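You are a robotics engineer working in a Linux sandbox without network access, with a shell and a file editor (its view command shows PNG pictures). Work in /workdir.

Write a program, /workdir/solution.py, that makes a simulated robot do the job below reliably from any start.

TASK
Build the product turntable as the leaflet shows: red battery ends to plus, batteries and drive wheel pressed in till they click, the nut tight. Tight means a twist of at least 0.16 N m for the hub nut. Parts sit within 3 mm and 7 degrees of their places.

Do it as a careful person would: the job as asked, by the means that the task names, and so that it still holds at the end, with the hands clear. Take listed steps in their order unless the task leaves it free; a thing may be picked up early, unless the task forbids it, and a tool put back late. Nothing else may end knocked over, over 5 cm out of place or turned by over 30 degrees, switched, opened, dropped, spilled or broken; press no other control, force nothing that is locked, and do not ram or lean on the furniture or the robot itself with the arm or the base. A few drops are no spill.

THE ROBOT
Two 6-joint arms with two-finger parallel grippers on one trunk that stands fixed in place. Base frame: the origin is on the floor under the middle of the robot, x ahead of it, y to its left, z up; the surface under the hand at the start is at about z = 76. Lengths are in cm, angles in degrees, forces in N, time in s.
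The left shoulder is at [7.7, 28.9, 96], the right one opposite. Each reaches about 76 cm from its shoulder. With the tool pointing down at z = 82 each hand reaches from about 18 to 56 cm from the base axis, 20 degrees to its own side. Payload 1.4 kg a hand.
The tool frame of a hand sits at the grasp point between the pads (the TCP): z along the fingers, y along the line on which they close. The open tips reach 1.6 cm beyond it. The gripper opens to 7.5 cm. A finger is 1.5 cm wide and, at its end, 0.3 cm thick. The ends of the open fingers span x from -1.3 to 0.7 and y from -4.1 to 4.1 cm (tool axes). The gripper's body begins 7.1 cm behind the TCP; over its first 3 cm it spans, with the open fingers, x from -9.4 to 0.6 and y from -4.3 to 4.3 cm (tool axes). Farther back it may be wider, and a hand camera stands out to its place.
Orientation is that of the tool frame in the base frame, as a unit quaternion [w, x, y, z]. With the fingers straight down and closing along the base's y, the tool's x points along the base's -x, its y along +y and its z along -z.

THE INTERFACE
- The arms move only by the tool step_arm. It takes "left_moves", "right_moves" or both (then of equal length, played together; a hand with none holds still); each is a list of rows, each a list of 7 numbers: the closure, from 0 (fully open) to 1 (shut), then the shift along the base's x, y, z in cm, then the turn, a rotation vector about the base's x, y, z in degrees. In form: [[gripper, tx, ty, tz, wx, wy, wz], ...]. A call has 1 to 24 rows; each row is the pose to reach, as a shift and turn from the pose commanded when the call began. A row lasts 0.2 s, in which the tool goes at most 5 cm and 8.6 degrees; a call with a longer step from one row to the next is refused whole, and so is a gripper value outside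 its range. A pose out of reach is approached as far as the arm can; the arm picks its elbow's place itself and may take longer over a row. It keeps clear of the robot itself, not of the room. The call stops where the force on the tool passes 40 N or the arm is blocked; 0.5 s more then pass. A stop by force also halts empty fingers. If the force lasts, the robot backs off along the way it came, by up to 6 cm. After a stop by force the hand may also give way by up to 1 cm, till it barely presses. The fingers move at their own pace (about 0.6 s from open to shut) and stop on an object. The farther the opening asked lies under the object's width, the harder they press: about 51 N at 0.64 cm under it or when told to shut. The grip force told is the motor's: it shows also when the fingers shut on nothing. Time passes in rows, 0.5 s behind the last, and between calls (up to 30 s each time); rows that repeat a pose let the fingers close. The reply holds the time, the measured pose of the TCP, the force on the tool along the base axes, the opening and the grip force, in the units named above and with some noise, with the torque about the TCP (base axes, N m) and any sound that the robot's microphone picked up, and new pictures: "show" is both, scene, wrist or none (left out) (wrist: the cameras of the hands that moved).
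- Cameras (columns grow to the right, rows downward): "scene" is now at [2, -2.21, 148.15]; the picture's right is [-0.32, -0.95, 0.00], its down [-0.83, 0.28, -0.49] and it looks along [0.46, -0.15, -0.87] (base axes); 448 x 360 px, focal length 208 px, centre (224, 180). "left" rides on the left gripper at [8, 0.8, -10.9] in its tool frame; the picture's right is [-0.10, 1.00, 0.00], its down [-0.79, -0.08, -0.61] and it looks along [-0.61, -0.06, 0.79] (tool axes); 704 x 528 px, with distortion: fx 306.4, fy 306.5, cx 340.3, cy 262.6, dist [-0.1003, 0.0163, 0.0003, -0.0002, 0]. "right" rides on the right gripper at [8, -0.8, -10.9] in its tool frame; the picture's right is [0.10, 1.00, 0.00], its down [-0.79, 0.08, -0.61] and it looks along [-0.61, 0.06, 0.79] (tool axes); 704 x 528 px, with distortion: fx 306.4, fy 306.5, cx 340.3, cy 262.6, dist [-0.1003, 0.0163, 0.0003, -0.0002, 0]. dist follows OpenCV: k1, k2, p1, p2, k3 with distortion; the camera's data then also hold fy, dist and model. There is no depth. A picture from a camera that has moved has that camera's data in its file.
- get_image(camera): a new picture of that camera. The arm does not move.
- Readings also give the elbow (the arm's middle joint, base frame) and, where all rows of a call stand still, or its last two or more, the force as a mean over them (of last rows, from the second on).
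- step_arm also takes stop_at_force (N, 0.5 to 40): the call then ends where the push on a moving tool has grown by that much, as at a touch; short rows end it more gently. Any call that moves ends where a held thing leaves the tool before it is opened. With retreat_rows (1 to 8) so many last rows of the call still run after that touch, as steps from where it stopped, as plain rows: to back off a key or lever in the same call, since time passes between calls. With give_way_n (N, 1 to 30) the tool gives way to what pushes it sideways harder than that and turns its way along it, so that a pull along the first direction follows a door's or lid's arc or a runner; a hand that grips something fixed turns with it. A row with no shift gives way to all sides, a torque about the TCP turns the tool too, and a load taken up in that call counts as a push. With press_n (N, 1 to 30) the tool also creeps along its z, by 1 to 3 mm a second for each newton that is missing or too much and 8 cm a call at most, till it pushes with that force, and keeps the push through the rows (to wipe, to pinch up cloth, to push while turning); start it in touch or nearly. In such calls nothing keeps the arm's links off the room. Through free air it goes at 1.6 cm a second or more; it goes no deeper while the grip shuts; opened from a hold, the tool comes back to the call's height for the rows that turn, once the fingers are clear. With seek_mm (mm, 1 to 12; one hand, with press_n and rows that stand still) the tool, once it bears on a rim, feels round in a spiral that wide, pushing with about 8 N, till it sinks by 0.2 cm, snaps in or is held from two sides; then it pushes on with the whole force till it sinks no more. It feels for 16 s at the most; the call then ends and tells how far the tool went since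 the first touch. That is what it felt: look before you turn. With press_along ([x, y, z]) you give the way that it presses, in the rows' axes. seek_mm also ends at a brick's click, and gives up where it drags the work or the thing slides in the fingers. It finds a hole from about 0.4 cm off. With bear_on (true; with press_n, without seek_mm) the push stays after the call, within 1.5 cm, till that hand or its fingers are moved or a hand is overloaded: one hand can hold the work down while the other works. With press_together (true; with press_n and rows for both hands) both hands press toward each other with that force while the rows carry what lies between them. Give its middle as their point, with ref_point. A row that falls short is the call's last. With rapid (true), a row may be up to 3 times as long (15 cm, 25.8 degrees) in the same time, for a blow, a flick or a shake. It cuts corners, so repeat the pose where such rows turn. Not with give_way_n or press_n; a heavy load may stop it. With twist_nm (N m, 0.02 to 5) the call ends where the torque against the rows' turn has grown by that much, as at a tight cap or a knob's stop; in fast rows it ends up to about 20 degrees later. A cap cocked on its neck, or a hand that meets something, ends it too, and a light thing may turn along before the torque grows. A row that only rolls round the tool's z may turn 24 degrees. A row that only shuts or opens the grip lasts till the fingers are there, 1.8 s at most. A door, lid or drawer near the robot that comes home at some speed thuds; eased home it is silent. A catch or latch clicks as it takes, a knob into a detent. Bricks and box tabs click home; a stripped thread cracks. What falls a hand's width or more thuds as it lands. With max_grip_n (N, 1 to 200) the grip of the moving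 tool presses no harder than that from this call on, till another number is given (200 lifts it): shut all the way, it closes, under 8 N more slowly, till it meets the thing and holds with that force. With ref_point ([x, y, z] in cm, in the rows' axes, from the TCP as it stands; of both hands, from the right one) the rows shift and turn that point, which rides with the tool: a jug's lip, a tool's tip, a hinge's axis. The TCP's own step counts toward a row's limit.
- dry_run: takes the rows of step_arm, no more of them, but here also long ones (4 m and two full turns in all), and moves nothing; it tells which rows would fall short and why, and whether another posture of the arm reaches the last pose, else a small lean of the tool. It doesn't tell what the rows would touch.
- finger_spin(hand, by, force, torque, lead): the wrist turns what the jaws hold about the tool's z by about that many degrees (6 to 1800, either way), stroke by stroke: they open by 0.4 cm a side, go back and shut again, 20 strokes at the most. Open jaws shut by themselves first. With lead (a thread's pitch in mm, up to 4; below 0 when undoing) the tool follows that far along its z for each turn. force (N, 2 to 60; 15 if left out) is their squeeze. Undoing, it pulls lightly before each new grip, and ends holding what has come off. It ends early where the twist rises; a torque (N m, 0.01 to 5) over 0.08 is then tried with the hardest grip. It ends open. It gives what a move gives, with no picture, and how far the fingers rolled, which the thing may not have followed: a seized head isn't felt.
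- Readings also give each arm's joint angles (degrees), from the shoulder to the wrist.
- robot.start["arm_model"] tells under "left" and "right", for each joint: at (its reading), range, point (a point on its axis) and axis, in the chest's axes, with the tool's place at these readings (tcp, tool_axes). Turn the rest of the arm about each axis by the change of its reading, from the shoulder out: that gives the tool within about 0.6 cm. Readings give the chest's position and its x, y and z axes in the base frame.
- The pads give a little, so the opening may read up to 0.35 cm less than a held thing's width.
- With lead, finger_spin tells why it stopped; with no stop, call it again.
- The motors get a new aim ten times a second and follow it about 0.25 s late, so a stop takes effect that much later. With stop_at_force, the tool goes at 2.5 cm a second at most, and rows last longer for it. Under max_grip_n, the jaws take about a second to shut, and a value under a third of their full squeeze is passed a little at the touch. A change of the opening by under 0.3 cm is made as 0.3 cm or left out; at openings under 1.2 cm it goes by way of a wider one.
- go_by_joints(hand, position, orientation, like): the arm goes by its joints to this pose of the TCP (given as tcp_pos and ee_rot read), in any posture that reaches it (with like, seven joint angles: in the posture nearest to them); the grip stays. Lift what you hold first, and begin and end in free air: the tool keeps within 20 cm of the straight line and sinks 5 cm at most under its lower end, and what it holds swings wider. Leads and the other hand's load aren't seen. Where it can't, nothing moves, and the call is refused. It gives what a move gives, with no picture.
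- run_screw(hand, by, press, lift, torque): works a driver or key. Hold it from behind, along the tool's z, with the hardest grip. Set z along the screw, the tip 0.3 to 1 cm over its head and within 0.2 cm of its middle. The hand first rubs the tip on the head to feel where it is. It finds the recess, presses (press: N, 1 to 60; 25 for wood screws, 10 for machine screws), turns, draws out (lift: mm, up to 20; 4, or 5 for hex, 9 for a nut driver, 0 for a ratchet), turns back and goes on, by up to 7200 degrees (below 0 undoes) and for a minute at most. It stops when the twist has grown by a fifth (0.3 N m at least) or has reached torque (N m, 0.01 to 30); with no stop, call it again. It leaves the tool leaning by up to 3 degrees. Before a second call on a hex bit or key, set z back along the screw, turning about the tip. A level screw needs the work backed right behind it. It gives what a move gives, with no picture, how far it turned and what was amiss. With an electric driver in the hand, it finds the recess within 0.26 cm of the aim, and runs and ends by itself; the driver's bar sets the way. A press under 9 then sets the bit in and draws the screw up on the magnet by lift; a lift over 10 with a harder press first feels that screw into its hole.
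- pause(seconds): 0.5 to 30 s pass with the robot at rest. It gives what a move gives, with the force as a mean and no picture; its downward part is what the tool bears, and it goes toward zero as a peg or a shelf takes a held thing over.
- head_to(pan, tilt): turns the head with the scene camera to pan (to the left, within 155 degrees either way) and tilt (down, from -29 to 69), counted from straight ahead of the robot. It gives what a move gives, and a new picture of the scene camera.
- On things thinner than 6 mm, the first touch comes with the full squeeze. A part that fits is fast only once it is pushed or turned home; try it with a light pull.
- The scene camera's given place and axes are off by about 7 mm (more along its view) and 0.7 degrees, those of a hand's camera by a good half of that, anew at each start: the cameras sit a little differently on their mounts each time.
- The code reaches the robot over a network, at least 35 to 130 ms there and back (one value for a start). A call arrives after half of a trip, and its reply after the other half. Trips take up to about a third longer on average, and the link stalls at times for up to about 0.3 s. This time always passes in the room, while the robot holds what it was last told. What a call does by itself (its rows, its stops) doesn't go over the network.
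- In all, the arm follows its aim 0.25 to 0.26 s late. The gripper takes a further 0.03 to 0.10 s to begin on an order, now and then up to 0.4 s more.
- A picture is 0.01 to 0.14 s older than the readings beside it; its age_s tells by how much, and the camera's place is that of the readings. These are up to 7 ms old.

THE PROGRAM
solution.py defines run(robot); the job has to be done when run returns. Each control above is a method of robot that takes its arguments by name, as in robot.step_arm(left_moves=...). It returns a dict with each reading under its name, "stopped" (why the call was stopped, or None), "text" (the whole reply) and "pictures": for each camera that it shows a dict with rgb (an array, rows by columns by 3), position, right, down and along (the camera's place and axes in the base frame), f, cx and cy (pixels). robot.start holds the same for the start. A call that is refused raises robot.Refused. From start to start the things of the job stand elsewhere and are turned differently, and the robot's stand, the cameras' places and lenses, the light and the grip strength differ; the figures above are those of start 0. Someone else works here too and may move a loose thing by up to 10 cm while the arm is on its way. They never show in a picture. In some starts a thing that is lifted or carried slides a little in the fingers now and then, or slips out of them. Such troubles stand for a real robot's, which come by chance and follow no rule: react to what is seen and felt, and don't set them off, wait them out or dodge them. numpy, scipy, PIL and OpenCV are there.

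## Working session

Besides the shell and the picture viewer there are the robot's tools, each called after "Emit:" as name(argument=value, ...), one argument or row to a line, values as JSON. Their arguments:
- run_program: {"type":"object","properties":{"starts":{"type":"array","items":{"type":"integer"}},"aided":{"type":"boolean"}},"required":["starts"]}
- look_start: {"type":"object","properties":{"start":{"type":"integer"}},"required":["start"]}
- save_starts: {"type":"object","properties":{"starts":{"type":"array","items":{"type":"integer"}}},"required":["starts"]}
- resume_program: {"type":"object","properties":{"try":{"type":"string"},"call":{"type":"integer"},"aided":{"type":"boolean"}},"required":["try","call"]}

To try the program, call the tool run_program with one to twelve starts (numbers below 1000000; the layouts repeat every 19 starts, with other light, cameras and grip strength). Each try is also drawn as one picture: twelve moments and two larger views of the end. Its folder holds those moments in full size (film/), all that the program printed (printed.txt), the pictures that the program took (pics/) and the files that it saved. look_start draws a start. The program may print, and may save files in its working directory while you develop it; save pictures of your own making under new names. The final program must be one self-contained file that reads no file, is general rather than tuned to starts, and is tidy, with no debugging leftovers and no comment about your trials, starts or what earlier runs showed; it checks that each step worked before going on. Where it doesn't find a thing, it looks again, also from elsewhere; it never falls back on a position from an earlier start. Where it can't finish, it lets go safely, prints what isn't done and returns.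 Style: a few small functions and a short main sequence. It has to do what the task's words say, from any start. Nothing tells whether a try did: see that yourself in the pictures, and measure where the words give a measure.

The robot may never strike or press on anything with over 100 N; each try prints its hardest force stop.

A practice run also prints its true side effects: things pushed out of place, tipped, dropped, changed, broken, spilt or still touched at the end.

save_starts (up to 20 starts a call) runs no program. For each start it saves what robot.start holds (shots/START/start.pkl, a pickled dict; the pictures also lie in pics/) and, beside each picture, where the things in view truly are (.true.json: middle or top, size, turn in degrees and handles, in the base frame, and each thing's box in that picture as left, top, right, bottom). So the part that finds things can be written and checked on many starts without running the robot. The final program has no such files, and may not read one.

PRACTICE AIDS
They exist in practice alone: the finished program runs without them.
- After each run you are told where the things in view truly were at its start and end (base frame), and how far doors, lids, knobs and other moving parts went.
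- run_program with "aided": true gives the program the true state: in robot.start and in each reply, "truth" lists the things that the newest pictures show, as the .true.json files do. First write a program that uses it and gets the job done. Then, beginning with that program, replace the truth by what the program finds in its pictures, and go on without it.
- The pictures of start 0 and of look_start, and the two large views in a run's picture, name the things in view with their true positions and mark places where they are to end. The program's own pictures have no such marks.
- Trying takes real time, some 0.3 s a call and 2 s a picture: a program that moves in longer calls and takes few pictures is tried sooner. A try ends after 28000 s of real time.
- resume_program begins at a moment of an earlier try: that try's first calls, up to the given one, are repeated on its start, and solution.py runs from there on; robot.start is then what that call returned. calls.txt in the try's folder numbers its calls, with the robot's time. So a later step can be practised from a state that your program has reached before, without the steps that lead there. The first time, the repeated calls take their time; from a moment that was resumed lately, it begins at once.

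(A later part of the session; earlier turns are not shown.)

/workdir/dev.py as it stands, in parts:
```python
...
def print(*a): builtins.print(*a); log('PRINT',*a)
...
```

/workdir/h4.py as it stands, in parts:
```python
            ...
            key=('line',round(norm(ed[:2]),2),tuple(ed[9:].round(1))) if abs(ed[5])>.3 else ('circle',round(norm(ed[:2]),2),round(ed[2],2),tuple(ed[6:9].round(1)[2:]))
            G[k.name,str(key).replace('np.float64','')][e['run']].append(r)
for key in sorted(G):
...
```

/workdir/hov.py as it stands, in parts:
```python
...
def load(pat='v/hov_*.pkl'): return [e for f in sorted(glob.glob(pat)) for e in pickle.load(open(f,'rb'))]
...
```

```bash
cd /workdir; grep "peck.*platter" runs/039_start117/log.txt | sed -e 's/array//g; s/platter //; s/ray \[[^]]*\]//' | cut -c1-150 | head -70; grep "plan platter" runs/039_start117/log.txt | cut -c1-200
```

```text
[371] peck 0 aim [-0.    0.02] at [0.1  0.01 2.3 ] chance 0.00 err [-0.05 -0.03 -0.11]  [(([ 0.18, -0.14,  7.1 ]), 1)]
[379] peck 1 aim [-0.06  0.07] at [0.01 0.08 2.3 ] chance 0.00 err [-0.05 -0.04 -0.13]  [(([ 0.08, -0.12,  7.1 ]), 0)]
[387] peck 2 aim [-0.03  0.01] at [0.06 0.05 2.3 ] chance 0.00 err [-0.05 -0.04 -0.14]  [(([ 0.18, -0.14,  7.1 ]), 0)]
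[394] peck 3 aim [-0.08 -0.03] at [0.01 0.   2.31] chance 0.00 err [-0.05 -0.05 -0.15]  [(([ 0.06, -0.22,  7.1 ]), 0)]
[405] peck 4 aim [0.04 0.16] at [0.05 0.1  2.3 ] chance 0.00 err [-0.05 -0.03 -0.15]  [(([ 0.08, -0.12,  7.  ]), 0)]
[413] peck 5 aim [-0.04 -0.09] at [ 0.06 -0.04  2.3 ] chance 0.00 err [-0.05 -0.05 -0.15]  [(([ 0.16, -0.23,  7.1 ]), 0)]
[424] peck 6 aim [0.08 0.17] at [0.11 0.02 2.31] chance 0.00 err [-0.04 -0.04 -0.15]  [(([ 0.1 , -0.02,  7.  ]), 0)]
[432] peck 7 aim [-0.12 -0.01] at [-0.05  0.09  2.3 ] chance 0.00 err [-0.05 -0.03 -0.15]  [(([-0.02, -0.1 ,  7.  ]), 0)]
[443] peck 8 aim [0.1  0.18] at [0.21 0.15 2.32] chance 0.00 err [-0.07 -0.04 -0.15]  [(([ 0.29, -0.06,  7.1 ]), 0)]
[453] peck 9 aim [-0.01 -0.01] at [0.01 0.02 2.31] chance 0.00 err [-0.09 -0.07 -0.16]  [(([ 0.08, -0.12,  7.  ]), 0)]
[464] peck 10 aim [ 0.05 -0.01] at [0.12 0.02 2.29] chance 0.00 err [-0.08 -0.1  -0.16]  [(([ 0.18, -0.14,  7.  ]), 1)]
[472] peck 11 aim [0.03 0.17] at [0.15 0.15 2.33] chance 0.00 err [-0.07 -0.07 -0.16]  [(([ 0.2 , -0.04,  7.1 ]), 1)]
[481] peck 12 aim [-0.    0.01] at [0.04 0.06 2.3 ] chance 0.00 err [-0.08 -0.07 -0.16]  [(([ 0.08, -0.12,  7.1 ]), 0)]
[490] peck 13 aim [0.04 0.  ] at [ 0.03 -0.09  2.3 ] chance 0.00 err [-0.07 -0.07 -0.16]  [(([ 0.06, -0.22,  7.1 ]), 0)]
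[497] peck 14 aim [-0.01  0.14] at [0.   0.1  2.29] chance 0.00 err [-0.1  -0.05 -0.16]  [(([ 0.08, -0.12,  7.1 ]), 0)]
[506] peck 15 aim [0.08 0.09] at [0.19 0.18 2.31] chance 0.00 err [-0.11 -0.03 -0.15]  [(([ 0.2 , -0.04,  7.1 ]), 0)]
[515] peck 16 aim [ 0.07 -0.01] at [ 0.18 -0.07  2.29] chance 0.00 err [-0.11 -0.06 -0.15]  [(([ 0.18, -0.14,  7.1 ]), 0)]
[524] peck 17 aim [0.05 0.1 ] at [-0.    0.06  2.31] chance 0.00 err [-0.13 -0.07 -0.15]  [(([ 0.08, -0.12,  7.  ]), 0)]
[532] peck 18 aim [0.08 0.11] at [0.12 0.1  2.32] chance 0.00 err [-0.13 -0.03 -0.15]  [(([ 0.18, -0.14,  7.1 ]), 0)]
[540] peck 19 aim [0.07 0.03] at [0.13 0.1  2.3 ] chance 0.00 err [-0.14 -0.02 -0.15]  [(([ 0.18, -0.14,  7.  ]), 0)]
[554] peck 0 aim [ 0. -0.] at [0.1  0.03 2.28] chance 0.00 err [-0.04 -0.04 -0.1 ]  [(([ 0.18, -0.14,  7.1 ]), 0)]
[563] peck 1 aim [-0.06  0.02] at [-0.02 -0.01  2.27] chance 0.00 err [-0.04 -0.03 -0.12]  [(([ 0.06, -0.22,  7.  ]), 0)]
[571] peck 2 aim [-0.    0.11] at [0.14 0.12 2.3 ] chance 0.00 err [-0.04 -0.04 -0.13]  [(([ 0.2 , -0.04,  7.1 ]), 1)]
[582] peck 3 aim [-0.03  0.02] at [0.01 0.02 2.29] chance 0.00 err [-0.05 -0.05 -0.13]  [(([ 0.08, -0.12,  7.1 ]), 0)]
[589] peck 4 aim [-0.06  0.12] at [-0.03  0.11  2.3 ] chance 0.00 err [-0.06 -0.04 -0.13]  [(([-0.02, -0.1 ,  7.1 ]), 0)]
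[600] peck 5 aim [ 0.07 -0.06] at [ 0.05 -0.07  2.25] chance 0.00 err [-0.05 -0.06 -0.13]  [(([ 0.08, -0.12,  7.  ]), 0)]
[609] peck 6 aim [-0.02  0.11] at [0.05 0.08 2.28] chance 0.00 err [-0.05 -0.05 -0.13]  [(([ 0.18, -0.14,  7.1 ]), 0)]
[617] peck 7 aim [0.02 0.06] at [0.07 0.08 2.27] chance 0.00 err [-0.05 -0.04 -0.13]  [(([ 0.18, -0.14,  7.1 ]), 0)]
[626] peck 8 aim [-0.01  0.02] at [-0.08 -0.04  2.28] chance 0.00 err [-0.06 -0.04 -0.13]  [(([ 0.06, -0.22,  7.1 ]), 0)]
[634] peck 9 aim [ 0.07 -0.  ] at [0.07 0.06 2.28] chance 0.00 err [-0.05 -0.03 -0.13]  [(([ 0.18, -0.14,  7.1 ]), 0)]
[643] peck 10 aim [ 0.09 -0.05] at [ 0.09 -0.08  2.27] chance 0.00 err [-0.04 -0.06 -0.13]  [(([ 0.16, -0.23,  7.1 ]), 0)]
[651] peck 11 aim [-0.04  0.12] at [-0.03  0.1   2.27] chance 0.00 err [-0.07 -0.02 -0.13]  [(([ 0.08, -0.12,  7.  ]), 0)]
[662] peck 12 aim [ 0.1  -0.02] at [0.04 0.02 2.26] chance 0.00 err [-0.08 -0.01 -0.12]  [(([ 0.08, -0.12,  7.  ]), 0)]
[672] peck 13 aim [ 0.13 -0.03] at [ 0.1  -0.06  2.27] chance 0.00 err [-0.06 -0.04 -0.12]  [(([ 0.18, -0.14,  7.  ]), 0)]
[680] peck 14 aim [0.12 0.01] at [0.1  0.03 2.26] chance 0.00 err [-0.06 -0.03 -0.11]  [(([ 0.18, -0.14,  7.  ]), 0)]
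[688] peck 15 aim [ 0.14 -0.03] at [0.06 0.01 2.29] chance 0.00 err [-0.05 -0.03 -0.11]  [(([ 0.18, -0.14,  7.  ]), 0)]
[698] peck 16 aim [ 0.12 -0.03] at [ 0.06 -0.04  2.28] chance 0.00 err [-0.05 -0.02 -0.11]  [(([ 0.06, -0.22,  7.  ]), 0)]
[707] peck 17 aim [ 0.13 -0.05] at [0.07 0.   2.26] chance 0.00 err [-0.03 -0.04 -0.11]  [(([ 0.18, -0.14,  7.  ]), 0)]
[716] peck 18 aim [-0.06  0.09] at [-0.09  0.02  2.28] chance 0.00 err [-0.04 -0.04 -0.1 ]  [(([-0.02, -0.1 ,  7.1 ]), 0)]
[726] peck 19 aim [0.14 0.01] at [ 0.1  -0.02  2.27] chance 0.00 err [-0.01 -0.07 -0.1 ]  [(([ 0.18, -0.14,  7.  ]), 0)]
[770] peck 0 aim [ 0.   -0.01] at [0.12 0.   2.33] chance 0.00 err [-0.07  0.03 -0.14]  [(([ 0.2 , -0.04,  7.1 ]), 1)]
[780] peck 1 aim [-0.04 -0.06] at [0.06 0.01 2.36] chance 0.00 err [-0.08  0.03 -0.17]  [(([ 0.2 , -0.04,  7.1 ]), 1)]
[790] peck 2 aim [-0.02 -0.13] at [ 0.11 -0.1   2.36] chance 0.00 err [-0.09  0.03 -0.18]  [(([ 0.2 , -0.04,  7.  ]), 0)]
[799] peck 3 aim [-0.06 -0.09] at [ 0.07 -0.05  2.33] chance 0.00 err [-0.09  0.02 -0.19]  [(([ 0.18, -0.14,  7.1 ]), 1)]
[807] peck 4 aim [-0.09 -0.04] at [0.   0.01 2.34] chance 0.00 err [-0.1   0.03 -0.19]  [(([ 0.08, -0.12,  7.  ]), 0)]
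[816] peck 5 aim [0.12 0.04] at [0.08 0.07 2.34] chance 0.00 err [-0.1   0.04 -0.19]  [(([ 0.2 , -0.04,  7.  ]), 0)]
[829] peck 6 aim [-0.04 -0.15] at [ 0.07 -0.12  2.35] chance 0.00 err [-0.1   0.02 -0.19]  [(([ 0.18, -0.14,  7.1 ]), 1)]
[839] peck 7 aim [0.16 0.02] at [ 0.09 -0.01  2.35] chance 0.00 err [-0.08  0.02 -0.19]  [(([ 0.2 , -0.04,  7.1 ]), 0)]
[848] peck 8 aim [0.21 0.  ] at [0.11 0.06 2.37] chance 0.00 err [-0.06  0.04 -0.2 ]  [(([ 0.2 , -0.04,  7.1 ]), 0)]
[859] peck 9 aim [-0.15 -0.1 ] at [-0.04  0.    2.36] chance 0.00 err [-0.07  0.03 -0.2 ]  [(([ 0.08, -0.12,  7.1 ]), 1)]
[869] peck 10 aim [ 0.22 -0.02] at [ 0.12 -0.06  2.35] chance 0.00 err [-0.04  0.03 -0.2 ]  [(([ 0.2 , -0.04,  7.  ]), 0)]
[884] peck 11 aim [-0.16 -0.1 ] at [-0.07 -0.07  2.36] chance 0.00 err [-0.09  0.01 -0.2 ]  [(([ 0.08, -0.12,  7.  ]), 1)]
[894] peck 12 aim [0.19 0.02] at [ 0.13 -0.03  2.35] chance 0.00 err [-0.05  0.01 -0.2 ]  [(([ 0.2 , -0.04,  7.  ]), 0)]
[902] peck 13 aim [0.2  0.05] at [0.12 0.04 2.34] chance 0.00 err [-0.01  0.04 -0.2 ]  [(([ 0.2 , -0.04,  7.  ]), 0)]
[912] peck 14 aim [-0.15 -0.12] at [-0.   -0.08  2.35] chance 0.00 err [-0.03  0.02 -0.2 ]  [(([ 0.08, -0.12,  7.1 ]), 1)]
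[922] peck 15 aim [-0.15 -0.05] at [ 0.03 -0.03  2.34] chance 0.00 err [-0.05  0.03 -0.2 ]  [(([ 0.08, -0.12,  7.1 ]), 1)]
[932] peck 16 aim [-0.15 -0.07] at [-0.08 -0.1   2.33] chance 0.00 err [-0.06  0.03 -0.2 ]  [(([-0.02, -0.1 ,  7.  ]), 0)]
[942] peck 17 aim [ 0.14 -0.09] at [0.11 0.   2.34] chance 0.00 err [-0.03  0.03 -0.19]  [(([ 0.2 , -0.04,  7.  ]), 0)]
[950] peck 18 aim [ 0.13 -0.13] at [ 0.11 -0.1   2.33] chance 0.00 err [ 0.    0.01 -0.2 ]  [(([ 0.2 , -0.04,  7.  ]), 0)]
[960] peck 19 aim [-0.11  0.  ] at [-0.01  0.06  2.35] chance 0.00 err [ 0.01  0.04 -0.19]  [(([ 0.1 , -0.02,  7.1 ]), 1)]
[973] peck 0 aim [-0.01  0.02] at [0.16 0.09 2.31] chance 0.00 err [-0.09 -0.03 -0.11]  [(([0.23, 0.16, 7.1 ]), 0)]
[983] peck 1 aim [-0.03 -0.02] at [0.06 0.04 2.3 ] chance 0.00 err [-0.1  -0.02 -0.14]  [(([0.12, 0.08, 7.1 ]), 0)]
[990] peck 2 aim [ 0.02 -0.07] at [ 0.18 -0.01  2.31] chance 0.00 err [-0.1  -0.03 -0.14]  [(([0.22, 0.06, 7.1 ]), 0)]
[1003] peck 3 aim [-0.04 -0.03] at [ 0.17 -0.06  2.32] chance 0.00 err [-0.1  -0.04 -0.15]  [(([0.22, 0.06, 7.1 ]), 0)]
[1014] peck 4 aim [-0.07  0.02] at [0.14 0.1  2.3 ] chance 0.00 err [-0.1  -0.02 -0.15]  [(([0.22, 0.06, 7.1 ]), 0)]
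[1023] peck 5 aim [-0.12 -0.04] at [0.06 0.03 2.32] chance 0.00 err [-0.11 -0.02 -0.16]  [(([0.12, 0.08, 7.1 ]), 0)]
[1036] peck 6 aim [-0.12 -0.06] at [-0.14 -0.07  0.15] chance 1.00 err [ 0.04  0.03 -0.15]  [(([-0.1 ,  0.02,  4.9 ]), 0)]
[347] plan platter to 0 right grip 4 take 0.0 end 0.0 total 0.0 direct 0.0 [ 42.49 -14.32  81.78] [ 0.   -0.01  1.  ]
[743] plan platter to 0 right grip 3 take -0.4 end 0.1 total -0.4 direct -0.4 [ 42.37 -14.5   81.78] [ 0.01 -0.01  1.  ]
```

```bash
cd /workdir; sed -n 196,312p runs/039_start124/log.txt | sed -e 's/array//g; s/np.float64//g' | cut -c1-170 | grep -v "inspect\|readings\|sink"
```

```text
[249] base 0.89 [-0.02  0.12  0.05 -0.03 -0.17  0.19]
[249] miss [ 0.01 -0.26 -0.29] [-0.44  8.25 -0.32] [(([ 5.99, -0.32,  5.1 ]), 1)]
[253] settled 4 [ 0.08  0.03 -0.14]
[254] hold 0.64 [ 0.01  0.    0.06 -0.    0.11 -0.  ] [-0.38 -0.    1.75]
[254] base 0.9 [ 0.04  0.01  0.01 -0.15 -0.04 -0.04]
[254] miss [-0.06  0.07 -0.15] [-0.03 -0.24  0.24] [(([ 5.91, -0.01,  5.3 ]), 8)]
[255] settled 1 [ 0.   -0.    0.03]
[262] hold 0.58 [ 0.01 -0.    0.05  0.    0.18 -0.  ] [-0.38 -0.01  1.75]
[262] base 0.88 [-0.04 -0.01 -0.14 -0.12  0.22  0.08]
[262] peck 0 drive wheel aim [-0. -0.] at [-0.    0.08 -0.01] chance 0.97 err [ 0.   -0.02  0.11] ray [-0.05 -0.02 -1.  ] [(([ 6.01, -0.02,  3.9 ]), 9)]
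[263] press 8 [-2.8  4.5 10.3] [-0.15  0.   -0.01] [-0.24 -0.14 -0.09  0.15 -0.43  0.48] 
[264] press 12 [-0.7  0.4 13.7] [-0.05  0.1  -0.01] [-0.36 -0.12 -0.1   0.34 -0.49  0.67] 
[265] >> step_arm stopped in row 5 (left hand): the arm was blocked; the commanded pose is now the measured one stopped in row 5 (left hand): the arm was blocked; the com
[265] PRINT Trying again: the left arm was stopped: stopped in row 5 (left hand): the arm was blocked; the commanded pose is now the measured one.
[278] base 0.81 [ 0.11 -0.35 -0.18  0.09  0.21 -0.22]
[282] fused [51.63 26.68 77.38] [-0.    0.01  1.  ] 0.96 [([50.4, 26.2, 77.3], -87.0, 0)]
[282] plan drive wheel to 0 left grip 8 take 0.8 end 2.4 total 3.2 direct 3.2 [53.66 -3.05 80.48] [0.01 0.   1.  ]
[284] see_part 0.85 [ 0.05 -0.18 -0.15] 0.4
[291] settled 6 [-0.27  0.07 -0.59]
[292] see_part 0.82 [-0.03 -0.22  0.  ] 0.3
[296] PRINT Trying again: the left arm doesn't get to its aim.
[302] base 0.81 [-0.04  0.11  0.1   0.26  0.23 -0.16]
[306] fused [51.6  26.7  77.43] [-0.01  0.    1.  ] 0.95 [([50.4, 26.2, 77.3], -87.0, 0)]
[306] plan drive wheel to 0 left grip 8 take 1.6 end 3.5 total 5.1 direct 5.1 [53.73 -3.02 80.56] [ 0. -0.  1.]
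[309] see_part 0.82 [ 0.26 -0.07 -0.35] 0.9
[316] settled 6 [-0.08 -0.08 -0.39]
[317] see_part 0.74 [ 0.02 -0.14  0.02] 0.6
[323] settled 6 [-0.04 -0.08 -0.29]
[325] settled 1 [-0.1   0.11 -0.1 ]
[325] at part [-0.01 -0.15  0.1   0.07 -1.27  0.45] [-2.8  1.   2.9]
[326] width 2.57 2.7
[328] hold 0.38 [-0.11  0.    0.02  0.02 -0.2  -0.  ] [-0.19  0.    1.71]
[330] hold 0.54 [-0.02  0.   -0.01  0.01 -0.32  0.  ] [-0.18  0.    1.72]
[330] base 0.91 [ 0.04  0.13  0.13 -0.05 -0.45  0.13]
[333] hold 0.58 [ 0.01  0.   -0.01  0.   -0.29  0.  ] [-0.19  0.    1.72]
[333] base 0.89 [ 0.06  0.    0.   -0.09 -0.12  0.03]
[333] miss [-0.02 -0.34 -0.64] [-0.08  2.03 -0.67] [(([ 5.99, -0.42,  4.7 ]), 2)]
[340] settled 6 [-0.27  0.07 -0.63]
[341] hold 0.62 [-0.   -0.   -0.    0.01 -0.28  0.  ] [-0.18  0.    1.72]
[341] base 0.89 [-0.05  0.03 -0.02 -0.06  0.04  0.13]
[341] miss [-0.04 -0.34 -0.63] [-0.1   1.54 -0.48] [(([ 5.89, -0.41,  4.7 ]), 2)]
[348] settled 6 [-0.2  -0.03 -0.4 ]
[349] hold 0.59 [ 0.    0.    0.01 -0.   -0.25 -0.  ] [-0.17  0.01  1.7 ]
[349] base 0.88 [-0.03  0.    0.02  0.04  0.03  0.03]
[349] miss [ 0.06 -0.24 -0.44] [ 0.01  1.63 -0.21] [(([ 5.99, -0.32,  4.9 ]), 2)]
[356] settled 6 [-0.31  0.   -0.46]
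[362] hold 0.63 [-0.01  0.   -0.    0.   -0.36  0.  ] [-0.18  0.01  1.72]
[362] base 0.88 [-0.06  0.02 -0.05 -0.18 -0.04  0.05]
[362] peck 0 drive wheel aim [ 0.01 -0.01] at [0.03 0.11 0.03] chance 0.95 err [-0.   -0.04  0.09] ray [-0.06 -0.01 -1.  ] [(([6.02, 0.08, 3.8 ]), 2)]
[363] press 8 [ 0.3 -2.1 11.3] [-0.06  0.02  0.03] [-0.04 -0.14 -0.04  0.37 -0.38  0.26] 
[364] >> step_arm None heard: snap
[364] press 12 [ 2.  -4.5 16.8] [-0.06  0.04  0.02] [-0.19 -0.25  0.03  0.32 -0.27  0.36] snap
[368] STATE 4 call 368 cpu 164 wall 1205
[373] fused [57.09 24.77 77.78] [-0.63  0.78 -0.02] 0.95 [([55.7, 24.5, 77.8], -50.0, 0)]
[373] plan roller to 3 left grip 3 take 0.2 end 0.8 total 19.2 direct inf [46.49 -9.72 77.8 ] [0.5  0.87 0.  ]
[375] see_part 0.97 [ 0.08  0.29 -0.16] 0.6
[379] PRINT Trying again: the left arm doesn't get to its aim.
[385] base 0.78 [ 0.13 -0.31 -0.12  0.14  0.26 -0.32]
[389] fused [52.76 13.6  77.73] [0. 0. 1.] 0.93 [([51.3, 13.2, 77.7], -17.0, 90)]
[389] plan roller to 14 left grip 6 take 4.5 end 1.5 total 26.8 direct inf [46.49 -9.72 78.01] [-0.81 -0.47  0.34]
[392] see_part 0.72 [ 0.08 -0.1   0.21] 1.1
[396] PRINT Trying again: the left arm doesn't get to its aim.
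[402] base 0.83 [-0.1   0.1   0.    0.11  0.13  0.09]
[406] fused [52.75 13.59 77.78] [ 0. -0.  1.] 0.94 [([51.3, 13.2, 77.7], -17.0, 90)]
[406] plan roller to 13 left grip 12 take 0.8 end 4.8 total 27.5 direct inf [46.49 -9.72 78.01] [-0.94  0.    0.34]
[408] see_part 1.0 [-0.09 -0.17 -0.04] 0.3
[412] PRINT Trying again: the left arm doesn't get to its aim.
[418] base 0.82 [-0.02  0.01 -0.01 -0.    0.12 -0.13]
[422] fused [56.81 25.32 77.66] [-0.58  0.82 -0.01] 0.98 [([55.3, 24.9, 77.8], -54.0, 0)]
[422] plan roller to 3 left grip 3 take 0.2 end 0.8 total 18.5 direct inf [46.49 -9.72 77.8 ] [0.5  0.87 0.  ]
[424] see_part 0.98 [ 0.08  0.26 -0.19] 0.9
[428] PRINT Trying again: the left arm doesn't get to its aim.
[432] base 0.83 [ 0.12 -0.11  0.05 -0.03 -0.24 -0.1 ]
[436] fused [56.52 25.88 77.66] [-0.5   0.86 -0.  ] 0.99 [([55.0, 25.5, 77.8], -59.0, 0)]
[436] plan roller to 3 left grip 3 take 0.7 end 0.8 total 21.2 direct inf [46.49 -9.72 77.8 ] [0.5  0.87 0.  ]
[438] see_part 0.96 [ 0.03  0.16 -0.13] 1.1
[439] settled 1 [ 0.09 -0.15  0.12]
[440] see_part 0.94 [ 0.1  -0.08  0.02] 0.6
```

```bash
cd /workdir; python3 - <<'EOF'
import pickle,numpy as np
np.set_printoptions(suppress=True,precision=2,linewidth=200)
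rec=[]
with open('runs/039_start124/calls.pkl','rb') as f:
    while len(rec)<275:
        r=pickle.load(f)
        if 'refused' not in r[2]: rec.append(r)
for n in range(261,272):
    k,a,o=rec[n]
    m=a.get('left_moves')
    print(n,k,m and len(m),m and np.array(m[-1]),o.get('left_tcp_pos'),o.get('left_ft_force'),o.get('left_joint angles'),o.get('stopped'))
print(rec[265][2]['text'][:900])
print(rec[173][2]['text'][:300])
EOF
```

```text
261 step_arm 1 [ 1.   -0.13 -0.15 -0.52 -0.12  0.03 -0.11] [52.6, -2.89, 81.27] [-4.4, 4.2, 4.0] [48.8, 65.9, 0.0, 56.8, 45.3, 127.8, -113.8] None
262 get_image None None None None None None
263 step_arm 8 [ 1.   -2.68  1.49 -4.16  3.32  8.87 -0.31] [52.32, -2.85, 80.89] [-2.8, 4.5, 10.3] [48.9, 66.0, 0.0, 57.3, 45.3, 127.6, -113.8] None
264 step_arm 5 [ 1.   -1.49  0.79 -2.34  1.07  4.65 -0.01] [52.23, -2.9, 80.82] [-0.7, 0.4, 13.7] [49.0, 66.1, 0.0, 57.2, 45.5, 127.6, -113.7] None
265 step_arm 5 [ 1.   -1.6   0.88 -2.2   1.08  4.64  0.18] [52.52, -2.97, 81.41] [-0.1, -1.0, 0.2] [49.2, 66.2, 0.0, 56.8, 44.9, 129.5, -113.6] stopped in row 5 (left hand): the arm was blocked; the commanded pose is now the measured one
266 step_arm 20 [ 1.   -2.17 29.01 -2.22 -6.78  9.02 34.77] [50.29, 26.07, 79.35] [0.3, 0.0, 1.6] [20.2, 45.1, 0.0, 96.0, 36.1, 118.2, -105.3] None
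267 step_arm 1 [ 1.    0.39 -0.31 -0.07  0.54 -0.92 -0.39] [50.34, 25.89, 78.72] [-1.4, 1.5, 1.5] [20.5, 46.1, 0.0, 96.0, 35.0, 118.4, -105.3] None
268 step_arm 1 [ 1.    0.09 -0.03 -0.29 -0.11 -0.29  0.  ] [50.41, 25.84, 78.55] [-0.3, 0.2, -0.1] [20.4, 46.3, 0.0, 96.0, 34.5, 118.4, -105.3] None
269 step_arm 2 [ 1.   -0.19  0.08 -0.76  0.16  0.42  0.  ] [50.56, 25.88, 78.11] [1.4, -1.8, 2.4] [20.4, 47.0, 0.0, 96.2, 33.2, 118.5, -105.4] None
270 step_arm 1 [ 1.    0.08 -0.03 -0.44 -0.06 -0.14  0.  ] [50.6, 25.9, 78.07] [-2.7, -0.1, 3.4] [20.4, 47.2, 0.0, 96.2, 33.0, 118.8, -105.3] None
271 step_arm 1 [ 1.   -0.15  0.06 -0.59  0.09  0.23 -0.  ] [50.75, 26.1, 78.05] [-0.7, -1.3, 6.0] [20.4, 47.4, 0.0, 96.4, 32.2, 119.7, -105.3] None
time_s: 505.7
left_tcp_pos: [52.52, -2.97, 81.41]
left_ee_rot: [-0.096, 0.92, 0.175, 0.337]
left_ft_force: [-0.1, -1.0, 0.2]
left_moment: [-0.04, -0.12, 0.0]
left_width: 2.56
left_grip_force: 50.7
left_joint angles: [49.2, 66.2, 0.0, 56.8, 44.9, 129.5, -113.6]
left_elbow: [23.1, 10.21, 106.71]
right_tcp_pos: [25.27, -44.94, 98.5]
right_ee_rot: [-0.027, -0.026, 0.999, -0.021]
right_ft_force: [0.2, 0.3, -0.3]
right_moment: [0.03, 0.0, -0.02]
right_width: 3.13
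right_grip_force: 0.1
right_joint angles: [-29.7, 2.7, 0.0, 101.4, 77.4, 93.6, -32.7]
right_elbow: [8.8, -31.6, 122.41]
left joints allow a turn about the tool's z of: [0.0, -50.0]
chest position: [0.01, -0.02, 95.99]
chest axes: [[1.0, 0.0, 0.0], [0.0, 1.0, 0.0], [0.0, 0.0, 1.0]]
head pan, tilt: [0.1, 55.0]
stops so far: 1
stopped in row 5 (left hand): the arm was blocked; the commanded pose is now the measured one
time_s: 372.6
left_tcp_pos: [25.11, 44.08, 97.96]
left_ee_rot: [-0.021, 0.004, 1.0, -0.019]
left_ft_force: [0.5, -0.8, -0.2]
left_moment: [0.01, -0.01, -0.01]
left_width: 3.06
left_grip_force: 0.1
left_joint angles: [-31.2, 3.2, 0.0, 101.9, 78.1, 89.4, -31.7]
left_elbow: [9.01, 31.8, 122.4]
right_tc
```

```bash
cd /workdir; grep -h ">>" runs/03[4-9]_*/log.txt | grep -v "heard\|head_to" | sed -e 's/^\[[0-9]*\] //; s/row [0-9]*/row N/g' | cut -c1-170 | sort | uniq -c | sort -rn | head -20; sed -n 400,413p runs/039_start122/log.txt | cut -c1-170
```

```text
      4 >> step_arm stopped in row N (right hand): the held thing left the tool; the commanded pose is now the measured one stopped in row N (right hand): the held thing left the
      4 >> step_arm stopped in row N (left hand): the held thing left the tool; the commanded pose is now the measured one stopped in row N (left hand): the held thing left the t
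      1 >> step_arm stopped in row N (right hand): the force on the tool passed its limit at 40 N (the readings are from after the stop); the commanded pose is now the measured o
      1 >> step_arm stopped in row N (left hand): the force on the tool passed its limit at 40 N (the readings are from after the stop); the commanded pose is now the measured on
      1 >> step_arm stopped in row N (left hand): the arm was blocked; the commanded pose is now the measured one stopped in row N (left hand): the arm was blocked; the commanded
      1 >> step_arm None right hand out of reach, approached as far as the arm can: row N (row N: the arm would meet the robot's body; short by 1.4 cm and 0.0 degrees)
      1 >> step_arm None right hand out of reach, approached as far as the arm can: row N (row N: the arm would meet the robot's body; short by 1.0 cm and 0.0 degrees)
      1 >> step_arm None right hand out of reach, approached as far as the arm can: row N (row N: the arm would meet the robot's body; short by 0.8 cm and 0.0 degrees)
      1 >> step_arm None right hand out of reach, approached as far as the arm can: row N (row N: the arm would meet the robot's body; short by 0.4 cm and 0.0 degrees)
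[470] settled 0 [ 0.01  0.05 -0.14]
[471] sink 0.77 [-0.07  0.03  0.64] [-3.6  2.   0.8]
[472] sink 0.27 [0.07 0.16 0.18] [-6.   1.6  1.1]
[473] sink -0.23 [-0.04 -0.03 -0.35] [1.2 0.8 1.7]
[474] sink -0.73 [ 0.04  0.1  -0.37] [ 5.3 -1.5  4.5]
[475] sink -1.23 [-0.06 -0.07 -0.46] [0.4 2.2 4.5]
[476] sink -1.73 [-0.06 -0.07 -0.5 ] [2.5 1.4 6.6]
[477] hold 0.83 [ 0.01 -0.   -0.05 -0.   -0.    0.  ] [-0.3  -0.03  1.77]
[477] base 0.88 [ 0.06 -0.1  -0.24 -0.99 -0.69  0.02]
[477] peck 0 hub nut aim [-0.01  0.01] at [ 0.12 -0.09 -0.25] chance 0.70 err [-0.03 -0.    0.38] ray [ 0.01  0.06 -1.  ] [(array([0., 0., 8.]), 0)]
[480] hold 0.91 [ 0.   -0.   -0.07 -0.   -0.    0.  ] [-0.32 -0.03  1.78]
[480] base 0.89 [-0.37  0.16  0.28 -0.58  0.91  0.06]
[480] miss [ 0.11  0.29 -1.28] [-1.47  0.84 -0.48] [(array([0., 0., 8.]), 0)]
[484] PRINT Trying again: the left arm doesn't get to its aim.
```

```bash
cd /workdir; sed -n 413,425p runs/039_start122/log.txt | sed -e 's/array//g; s/np.float64//g' | cut -c1-190; python3 - <<'EOF'
import pickle,numpy as np
np.set_printoptions(suppress=True,precision=2,linewidth=200)
rec=[]
with open('runs/039_start122/calls.pkl','rb') as f:
    while len(rec)<500:
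        r=pickle.load(f)
        if 'refused' not in r[2]: rec.append(r)
for n in range(474,498):
    k,a,o=rec[n]
    m=a.get('left_moves')
    print(n,k,m and len(m),m and np.array(m[-1]),o.get('left_tcp_pos'),o.get('left_ft_force'),o.get('left_width'),o.get('stopped'),o.get('heard'),[(t['name'][:4],t['centre'],t['tilt']) for t in o.get('truth',[]) if t['name'] in('hub nut','turntable base')])
EOF
grep -h "peck.*hub nut" runs/039_*/log.txt | sed -e 's/array//g; s/hub nut //; s/ray \[[^]]*\]//' | cut -c1-140
```

```text
[484] PRINT Trying again: the left arm doesn't get to its aim.
[486] sink 1.0 [-0.4  -0.02  0.3 ] [ 2.6  0.4 -0.5]
[487] sink 0.5 [-0.16  0.18 -0.  ] [ 4.5  0.2 -1.1]
[488] sink 0.0 [-0.08 -0.07 -0.02] [ 5.2 -0.8 -0.4]
[489] sink -0.5 [-0.09  0.09 -0.41] [-7.2  1.1  0.8]
[490] sink -1.0 [ 0.18 -0.14 -0.42] [3.2 0.4 2.8]
[491] sink -1.5 [ 0.23 -0.25 -0.5 ] [-4.5  1.   3.5]
[497] base 0.84 [-0.45  0.28 -0.28  1.64 -0.23  0.19]
[501] inspect hub nut [(([60.97,  7.6 , 77.51]), ([-0.06, -0.  ,  1.  ]), 0.76), (([60.87,  7.71, 77.62]), ([-0.05, -0.01,  1.  ]), 0.77)]
[503] inspect hub nut [(([61.06,  8.13, 77.54]), ([-0.04, -0.03,  1.  ]), 0.81), (([60.58,  8.09, 77.48]), ([ 0.01,  0.05, -1.  ]), (0.34)), (([60.63,  7.95, 77.46]), ([ 0.03, -0.06, -1.  ])
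[503] readings [(3, (9.7)), (177, (6.8)), (3, (9.7)), (177, (6.8))]
[503] fused [60.69  7.98 77.82] [-0.03 -0.01  1.  ] 0.78 [([61.7, 7.9, 77.5], -43.0, 0)]
[503] plan hub nut to 0 left grip 10 take 2.0 end 1.5 total 3.6 direct 3.6 [44.53 -6.78 84.72] [ 0.   -0.01  1.  ]
474 step_arm 1 [ 1.    0.1   0.14 -0.5  -0.02 -0.07  0.09] [45.24, -7.22, 86.67] [5.3, -1.5, 4.5] 2.82 None None [('turn', [45.4, -7.4, 80.7], 0), ('hub ', [45.4, -7.4, 84.8], 0)]
475 step_arm 1 [ 1.   -0.1  -0.11 -0.53  0.16  0.05  0.01] [45.13, -7.38, 86.59] [0.4, 2.2, 4.5] 2.82 None None [('turn', [45.4, -7.4, 80.7], 0), ('hub ', [45.4, -7.4, 84.8], 0)]
476 step_arm 1 [ 1.    0.05  0.06 -0.65  0.62 -0.27  0.15] [45.13, -7.37, 86.55] [2.5, 1.4, 6.6] 2.82 None None [('turn', [45.4, -7.4, 80.7], 0), ('hub ', [45.4, -7.4, 84.8], 0)]
477 get_image None None None None None None None [('turn', [45.4, -7.4, 80.7], 0), ('hub ', [45.4, -7.4, 84.8], 0)]
478 step_arm 7 [ 1.    0.31 -0.28  4.53 -2.24 -0.95 -0.19] [45.27, -7.19, 86.88] [3.6, -2.6, -4.6] 2.78 None None [('turn', [45.4, -7.3, 80.8], 0), ('hub ', [45.4, -7.3, 84.8], 0)]
479 step_arm 2 [ 1.   -0.51  0.56 -0.33  0.29  1.3   0.03] [45.31, -7.04, 86.83] [0.7, -1.7, -3.3] 2.78 None None [('turn', [45.4, -7.3, 80.7], 0), ('hub ', [45.4, -7.3, 84.8], 0)]
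480 get_image None None None None None None None [('turn', [45.4, -7.3, 80.7], 0), ('hub ', [45.4, -7.3, 84.8], 0)]
481 step_arm 2 [ 1.    0.4   0.15 -0.75  1.23  1.09 -0.17] [45.34, -6.97, 86.74] [-5.2, 0.9, -5.0] 2.78 None None [('turn', [45.5, -7.2, 80.8], 0), ('hub ', [45.5, -7.2, 84.8], 0)]
482 step_arm 3 [ 1.    0.24 -0.13  1.49 -0.72 -1.12  0.54] [45.46, -6.95, 86.9] [5.2, -3.1, -6.3] 2.78 None None [('turn', [45.5, -7.2, 80.8], 0), ('hub ', [45.5, -7.2, 84.8], 0)]
483 step_arm 1 [ 1.    0.05  0.    0.3  -0.2  -0.08  0.12] [45.41, -6.91, 86.87] [-0.7, -0.2, -6.9] 2.78 None None [('turn', [45.5, -7.2, 80.8], 0), ('hub ', [45.5, -7.2, 84.8], 0)]
484 step_arm 1 [ 1.    0.05  0.01  0.3  -0.2  -0.08  0.12] [45.46, -6.82, 86.99] [1.7, -2.1, -8.4] 2.78 None None [('turn', [45.5, -7.0, 80.8], 1), ('hub ', [45.5, -7.0, 84.9], 1)]
485 step_arm 14 [ 1.   15.66 15.83 -9.5   1.42 -0.68 26.82] [61.26, 8.83, 81.23] [1.2, 0.4, 1.5] 2.78 None None [('turn', [45.5, -7.0, 80.7], 0), ('hub ', [61.5, 8.2, 79.3], 1)]
486 step_arm 1 [ 1.   -0.19 -0.39 -0.33 -0.75 -0.09 -0.75] [60.94, 8.59, 80.22] [2.6, 0.4, -0.5] 2.78 None None [('turn', [45.5, -7.0, 80.7], 0), ('hub ', [61.2, 8.3, 78.2], 1)]
487 step_arm 2 [ 1.    0.43  0.19  0.69 -0.19 -1.29  0.19] [61.17, 8.8, 79.92] [4.5, 0.2, -1.1] 2.78 None None [('turn', [45.5, -7.0, 80.7], 0), ('hub ', [61.4, 8.2, 77.8], 1)]
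488 step_arm 2 [ 1.   -0.09 -0.23 -1.11  0.06  0.25 -0.3 ] [61.25, 8.55, 79.91] [5.2, -0.8, -0.4] 2.78 None None [('turn', [45.5, -7.0, 80.7], 0), ('hub ', [61.6, 8.2, 77.9], 2)]
489 step_arm 1 [ 1.    0.15  0.21 -0.51 -0.02 -0.03  0.3 ] [61.24, 8.71, 79.52] [-7.2, 1.1, 0.8] 2.78 None None [('turn', [45.5, -7.0, 80.7], 0), ('hub ', [61.5, 8.2, 77.6], 2)]
490 step_arm 2 [ 1.   -0.33 -0.13 -0.87  0.07  0.76  0.01] [61.49, 8.49, 79.52] [3.2, 0.4, 2.8] 2.78 None None [('turn', [45.5, -7.0, 80.7], 0), ('hub ', [61.8, 8.0, 77.6], 3)]
491 step_arm 1 [ 1.    0.14  0.22 -0.54  0.79 -0.16  0.29] [61.54, 8.38, 79.44] [-4.5, 1.0, 3.5] 2.78 None None [('turn', [45.5, -7.0, 80.7], 0), ('hub ', [61.9, 8.0, 77.6], 3)]
492 step_arm 3 [ 1.    0.29 -0.4   1.83 -1.1  -1.4  -0.48] [61.47, 8.35, 79.64] [-7.3, 1.8, 1.1] 2.78 None None [('turn', [45.5, -7.0, 80.7], 0), ('hub ', [61.9, 8.0, 77.7], 3)]
493 step_arm 2 [ 0.53  0.    0.    0.   -0.    0.   -0.  ] [61.62, 8.37, 79.86] [-2.5, -0.1, 0.1] 3.58 None None [('turn', [45.5, -7.0, 80.7], 0), ('hub ', [62.2, 7.9, 77.5], 31)]
494 step_arm 8 [ 0.53 -0.39  1.89  3.7  -0.36 -0.32 -0.12] [61.0, 10.11, 82.02] [-1.2, -1.2, -0.9] 3.58 None None [('turn', [45.5, -7.0, 80.7], 0), ('hub ', [61.7, 7.9, 77.5], 0)]
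495 step_arm 24 [  0.53 -34.37  35.24  14.8   35.8  -25.26 -92.3 ] [27.27, 45.32, 97.86] [3.1, 1.1, 0.8] 3.58 None None [('turn', [45.5, -7.0, 80.7], 0), ('hub ', [61.7, 7.9, 77.5], 0)]
496 step_arm None None [27.25, 45.31, 97.85] [2.7, 0.0, 1.3] 3.58 None None [('turn', [45.5, -7.0, 80.7], 0), ('hub ', [61.7, 7.9, 77.5], 0)]
497 get_image None None None None None None None [('turn', [45.5, -7.0, 80.7], 0), ('hub ', [61.7, 7.9, 77.5], 0)]
[398] peck 0 aim [-0.01  0.01] at [-0.01  0.03  0.43] chance 0.45 err [-0.    0.03 -0.04]  [(([-0.1,  0.1,  8.7]), 4)]
[409] peck 1 aim [0.44 0.11] at [0.22 0.18 0.43] chance 0.09 err [-0.01  0.11  0.18]  [(([0.2, 0.3, 8.7]), 4)]
[426] peck 2 aim [ 0.06 -0.13] at [ 0.04 -0.12 -0.24] chance 1.00 err [-0.03  0.14  0.24]  [(([0., 0., 8.]), 0)]
[367] peck 0 aim [-0.01  0.01] at [-0.02  0.15  0.53] chance 0.20 err [-0.03  0.02  0.03]  [(([-0.16,  0.27,  8.7 ]), 4)]
[374] peck 1 aim [ 0.04 -0.08] at [ 0.03 -0.08  0.52] chance 0.07 err [-0.08  0.04  0.1 ]  [(([-0.12,  0.07,  8.7 ]), 4)]
[384] peck 2 aim [ 0.11 -0.07] at [ 0.19 -0.16 -0.13] chance 1.00 err [-0.17  0.12  0.16]  [(([0., 0., 8.]), 0)]
[371] peck 0 aim [ 0.   -0.01] at [ 0.   -0.05 -0.43] chance 0.86 err [-0.01  0.08  0.43]  [(([0., 0., 8.]), 0)]
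[1096] peck 0 aim [ 0.   -0.01] at [ 0.05 -0.06 -0.31] chance 0.87 err [-0.01  0.04  0.33]  [(([0., 0., 8.]), 0)]
[579] peck 0 aim [-0.01  0.01] at [-0.15  0.02 -0.19] chance 0.80 err [ 0.11 -0.03  0.29]  [(([0., 0., 8.]), 0)]
[402] peck 0 aim [0.   0.02] at [-0.   -0.22 -0.28] chance 0.81 err [0.   0.16 0.35]  [(([0., 0., 8.]), 0)]
[478] peck 0 aim [ 0.03 -0.03] at [ 0.04 -0.08  0.25] chance 0.48 err [ 0.05 -0.03  0.1 ]  [(([0., 0., 8.]), 0)]
[489] peck 1 aim [-0.25 -0.38] at [-0.38 -0.51  0.89] chance 0.00 err [-0.05  0.06 -0.2 ]  [(([-0.44, -0.46,  8.6 ]), 0)]
[501] peck 2 aim [ 0.08 -0.02] at [ 0.03 -0.04  0.26] chance 0.97 err [-0.04  0.05 -0.21]  [(([0., 0., 8.]), 0)]
[403] peck 0 aim [ 0.   -0.02] at [ 0.04 -0.03  0.09] chance 0.60 err [ 0.02 -0.08  0.17]  [(([0., 0., 8.]), 0)]
[411] peck 1 aim [-0.44 -0.08] at [-0.46 -0.24  0.73] chance 0.00 err [-0.02  0.02 -0.05]  [(([-0.5, -0.2,  8.6]), 0)]
[421] peck 2 aim [0.01 0.03] at [ 0.05 -0.04  0.09] chance 0.98 err [-0.03  0.03 -0.06]  [(([0., 0., 8.]), 0)]
[477] peck 0 aim [-0.01  0.01] at [ 0.12 -0.09 -0.25] chance 0.70 err [-0.03 -0.    0.38]  [(([0., 0., 8.]), 0)]
[530] peck 0 aim [-0.01 -0.  ] at [-0.06 -0.06 -0.25] chance 0.86 err [0.03 0.02 0.29]  [(([0., 0., 8.]), 0)]
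[392] peck 0 aim [0.02 0.  ] at [-0.15 -0.05  0.46] chance 0.32 err [-0.03 -0.01  0.01]  [(([0., 0., 8.]), 0)]
[400] peck 1 aim [-0.14  0.43] at [-0.17  0.4   1.08] chance 0.00 err [ 0.15  0.04 -0.36]  [(([0.04, 0.4 , 8.6 ]), 0)]
[415] peck 2 aim [-0.11 -0.02] at [-0.17 -0.05  0.44] chance 0.93 err [ 0.15  0.04 -0.37]  [(([0., 0., 8.]), 0)]
[699] peck 0 aim [-0.   -0.01] at [-0.04 -0.01  0.1 ] chance 0.66 err [-0.01  0.05  0.13]  [(([0., 0., 8.]), 0)]
[706] peck 1 aim [0.39 0.22] at [0.3  0.23 0.75] chance 0.00 err [ 0.02 -0.   -0.07]  [(([0.32, 0.28, 8.7 ]), 1)]
[718] peck 2 aim [0.01 0.01] at [-0.01 -0.07  0.1 ] chance 0.99 err [ 0.02  0.02 -0.07]  [(([0., 0., 8.]), 0)]
[466] peck 0 aim [-0.01  0.01] at [-0.05 -0.   -0.32] chance 0.89 err [0.03 0.01 0.33]  [(([0., 0., 8.]), 0)]
```

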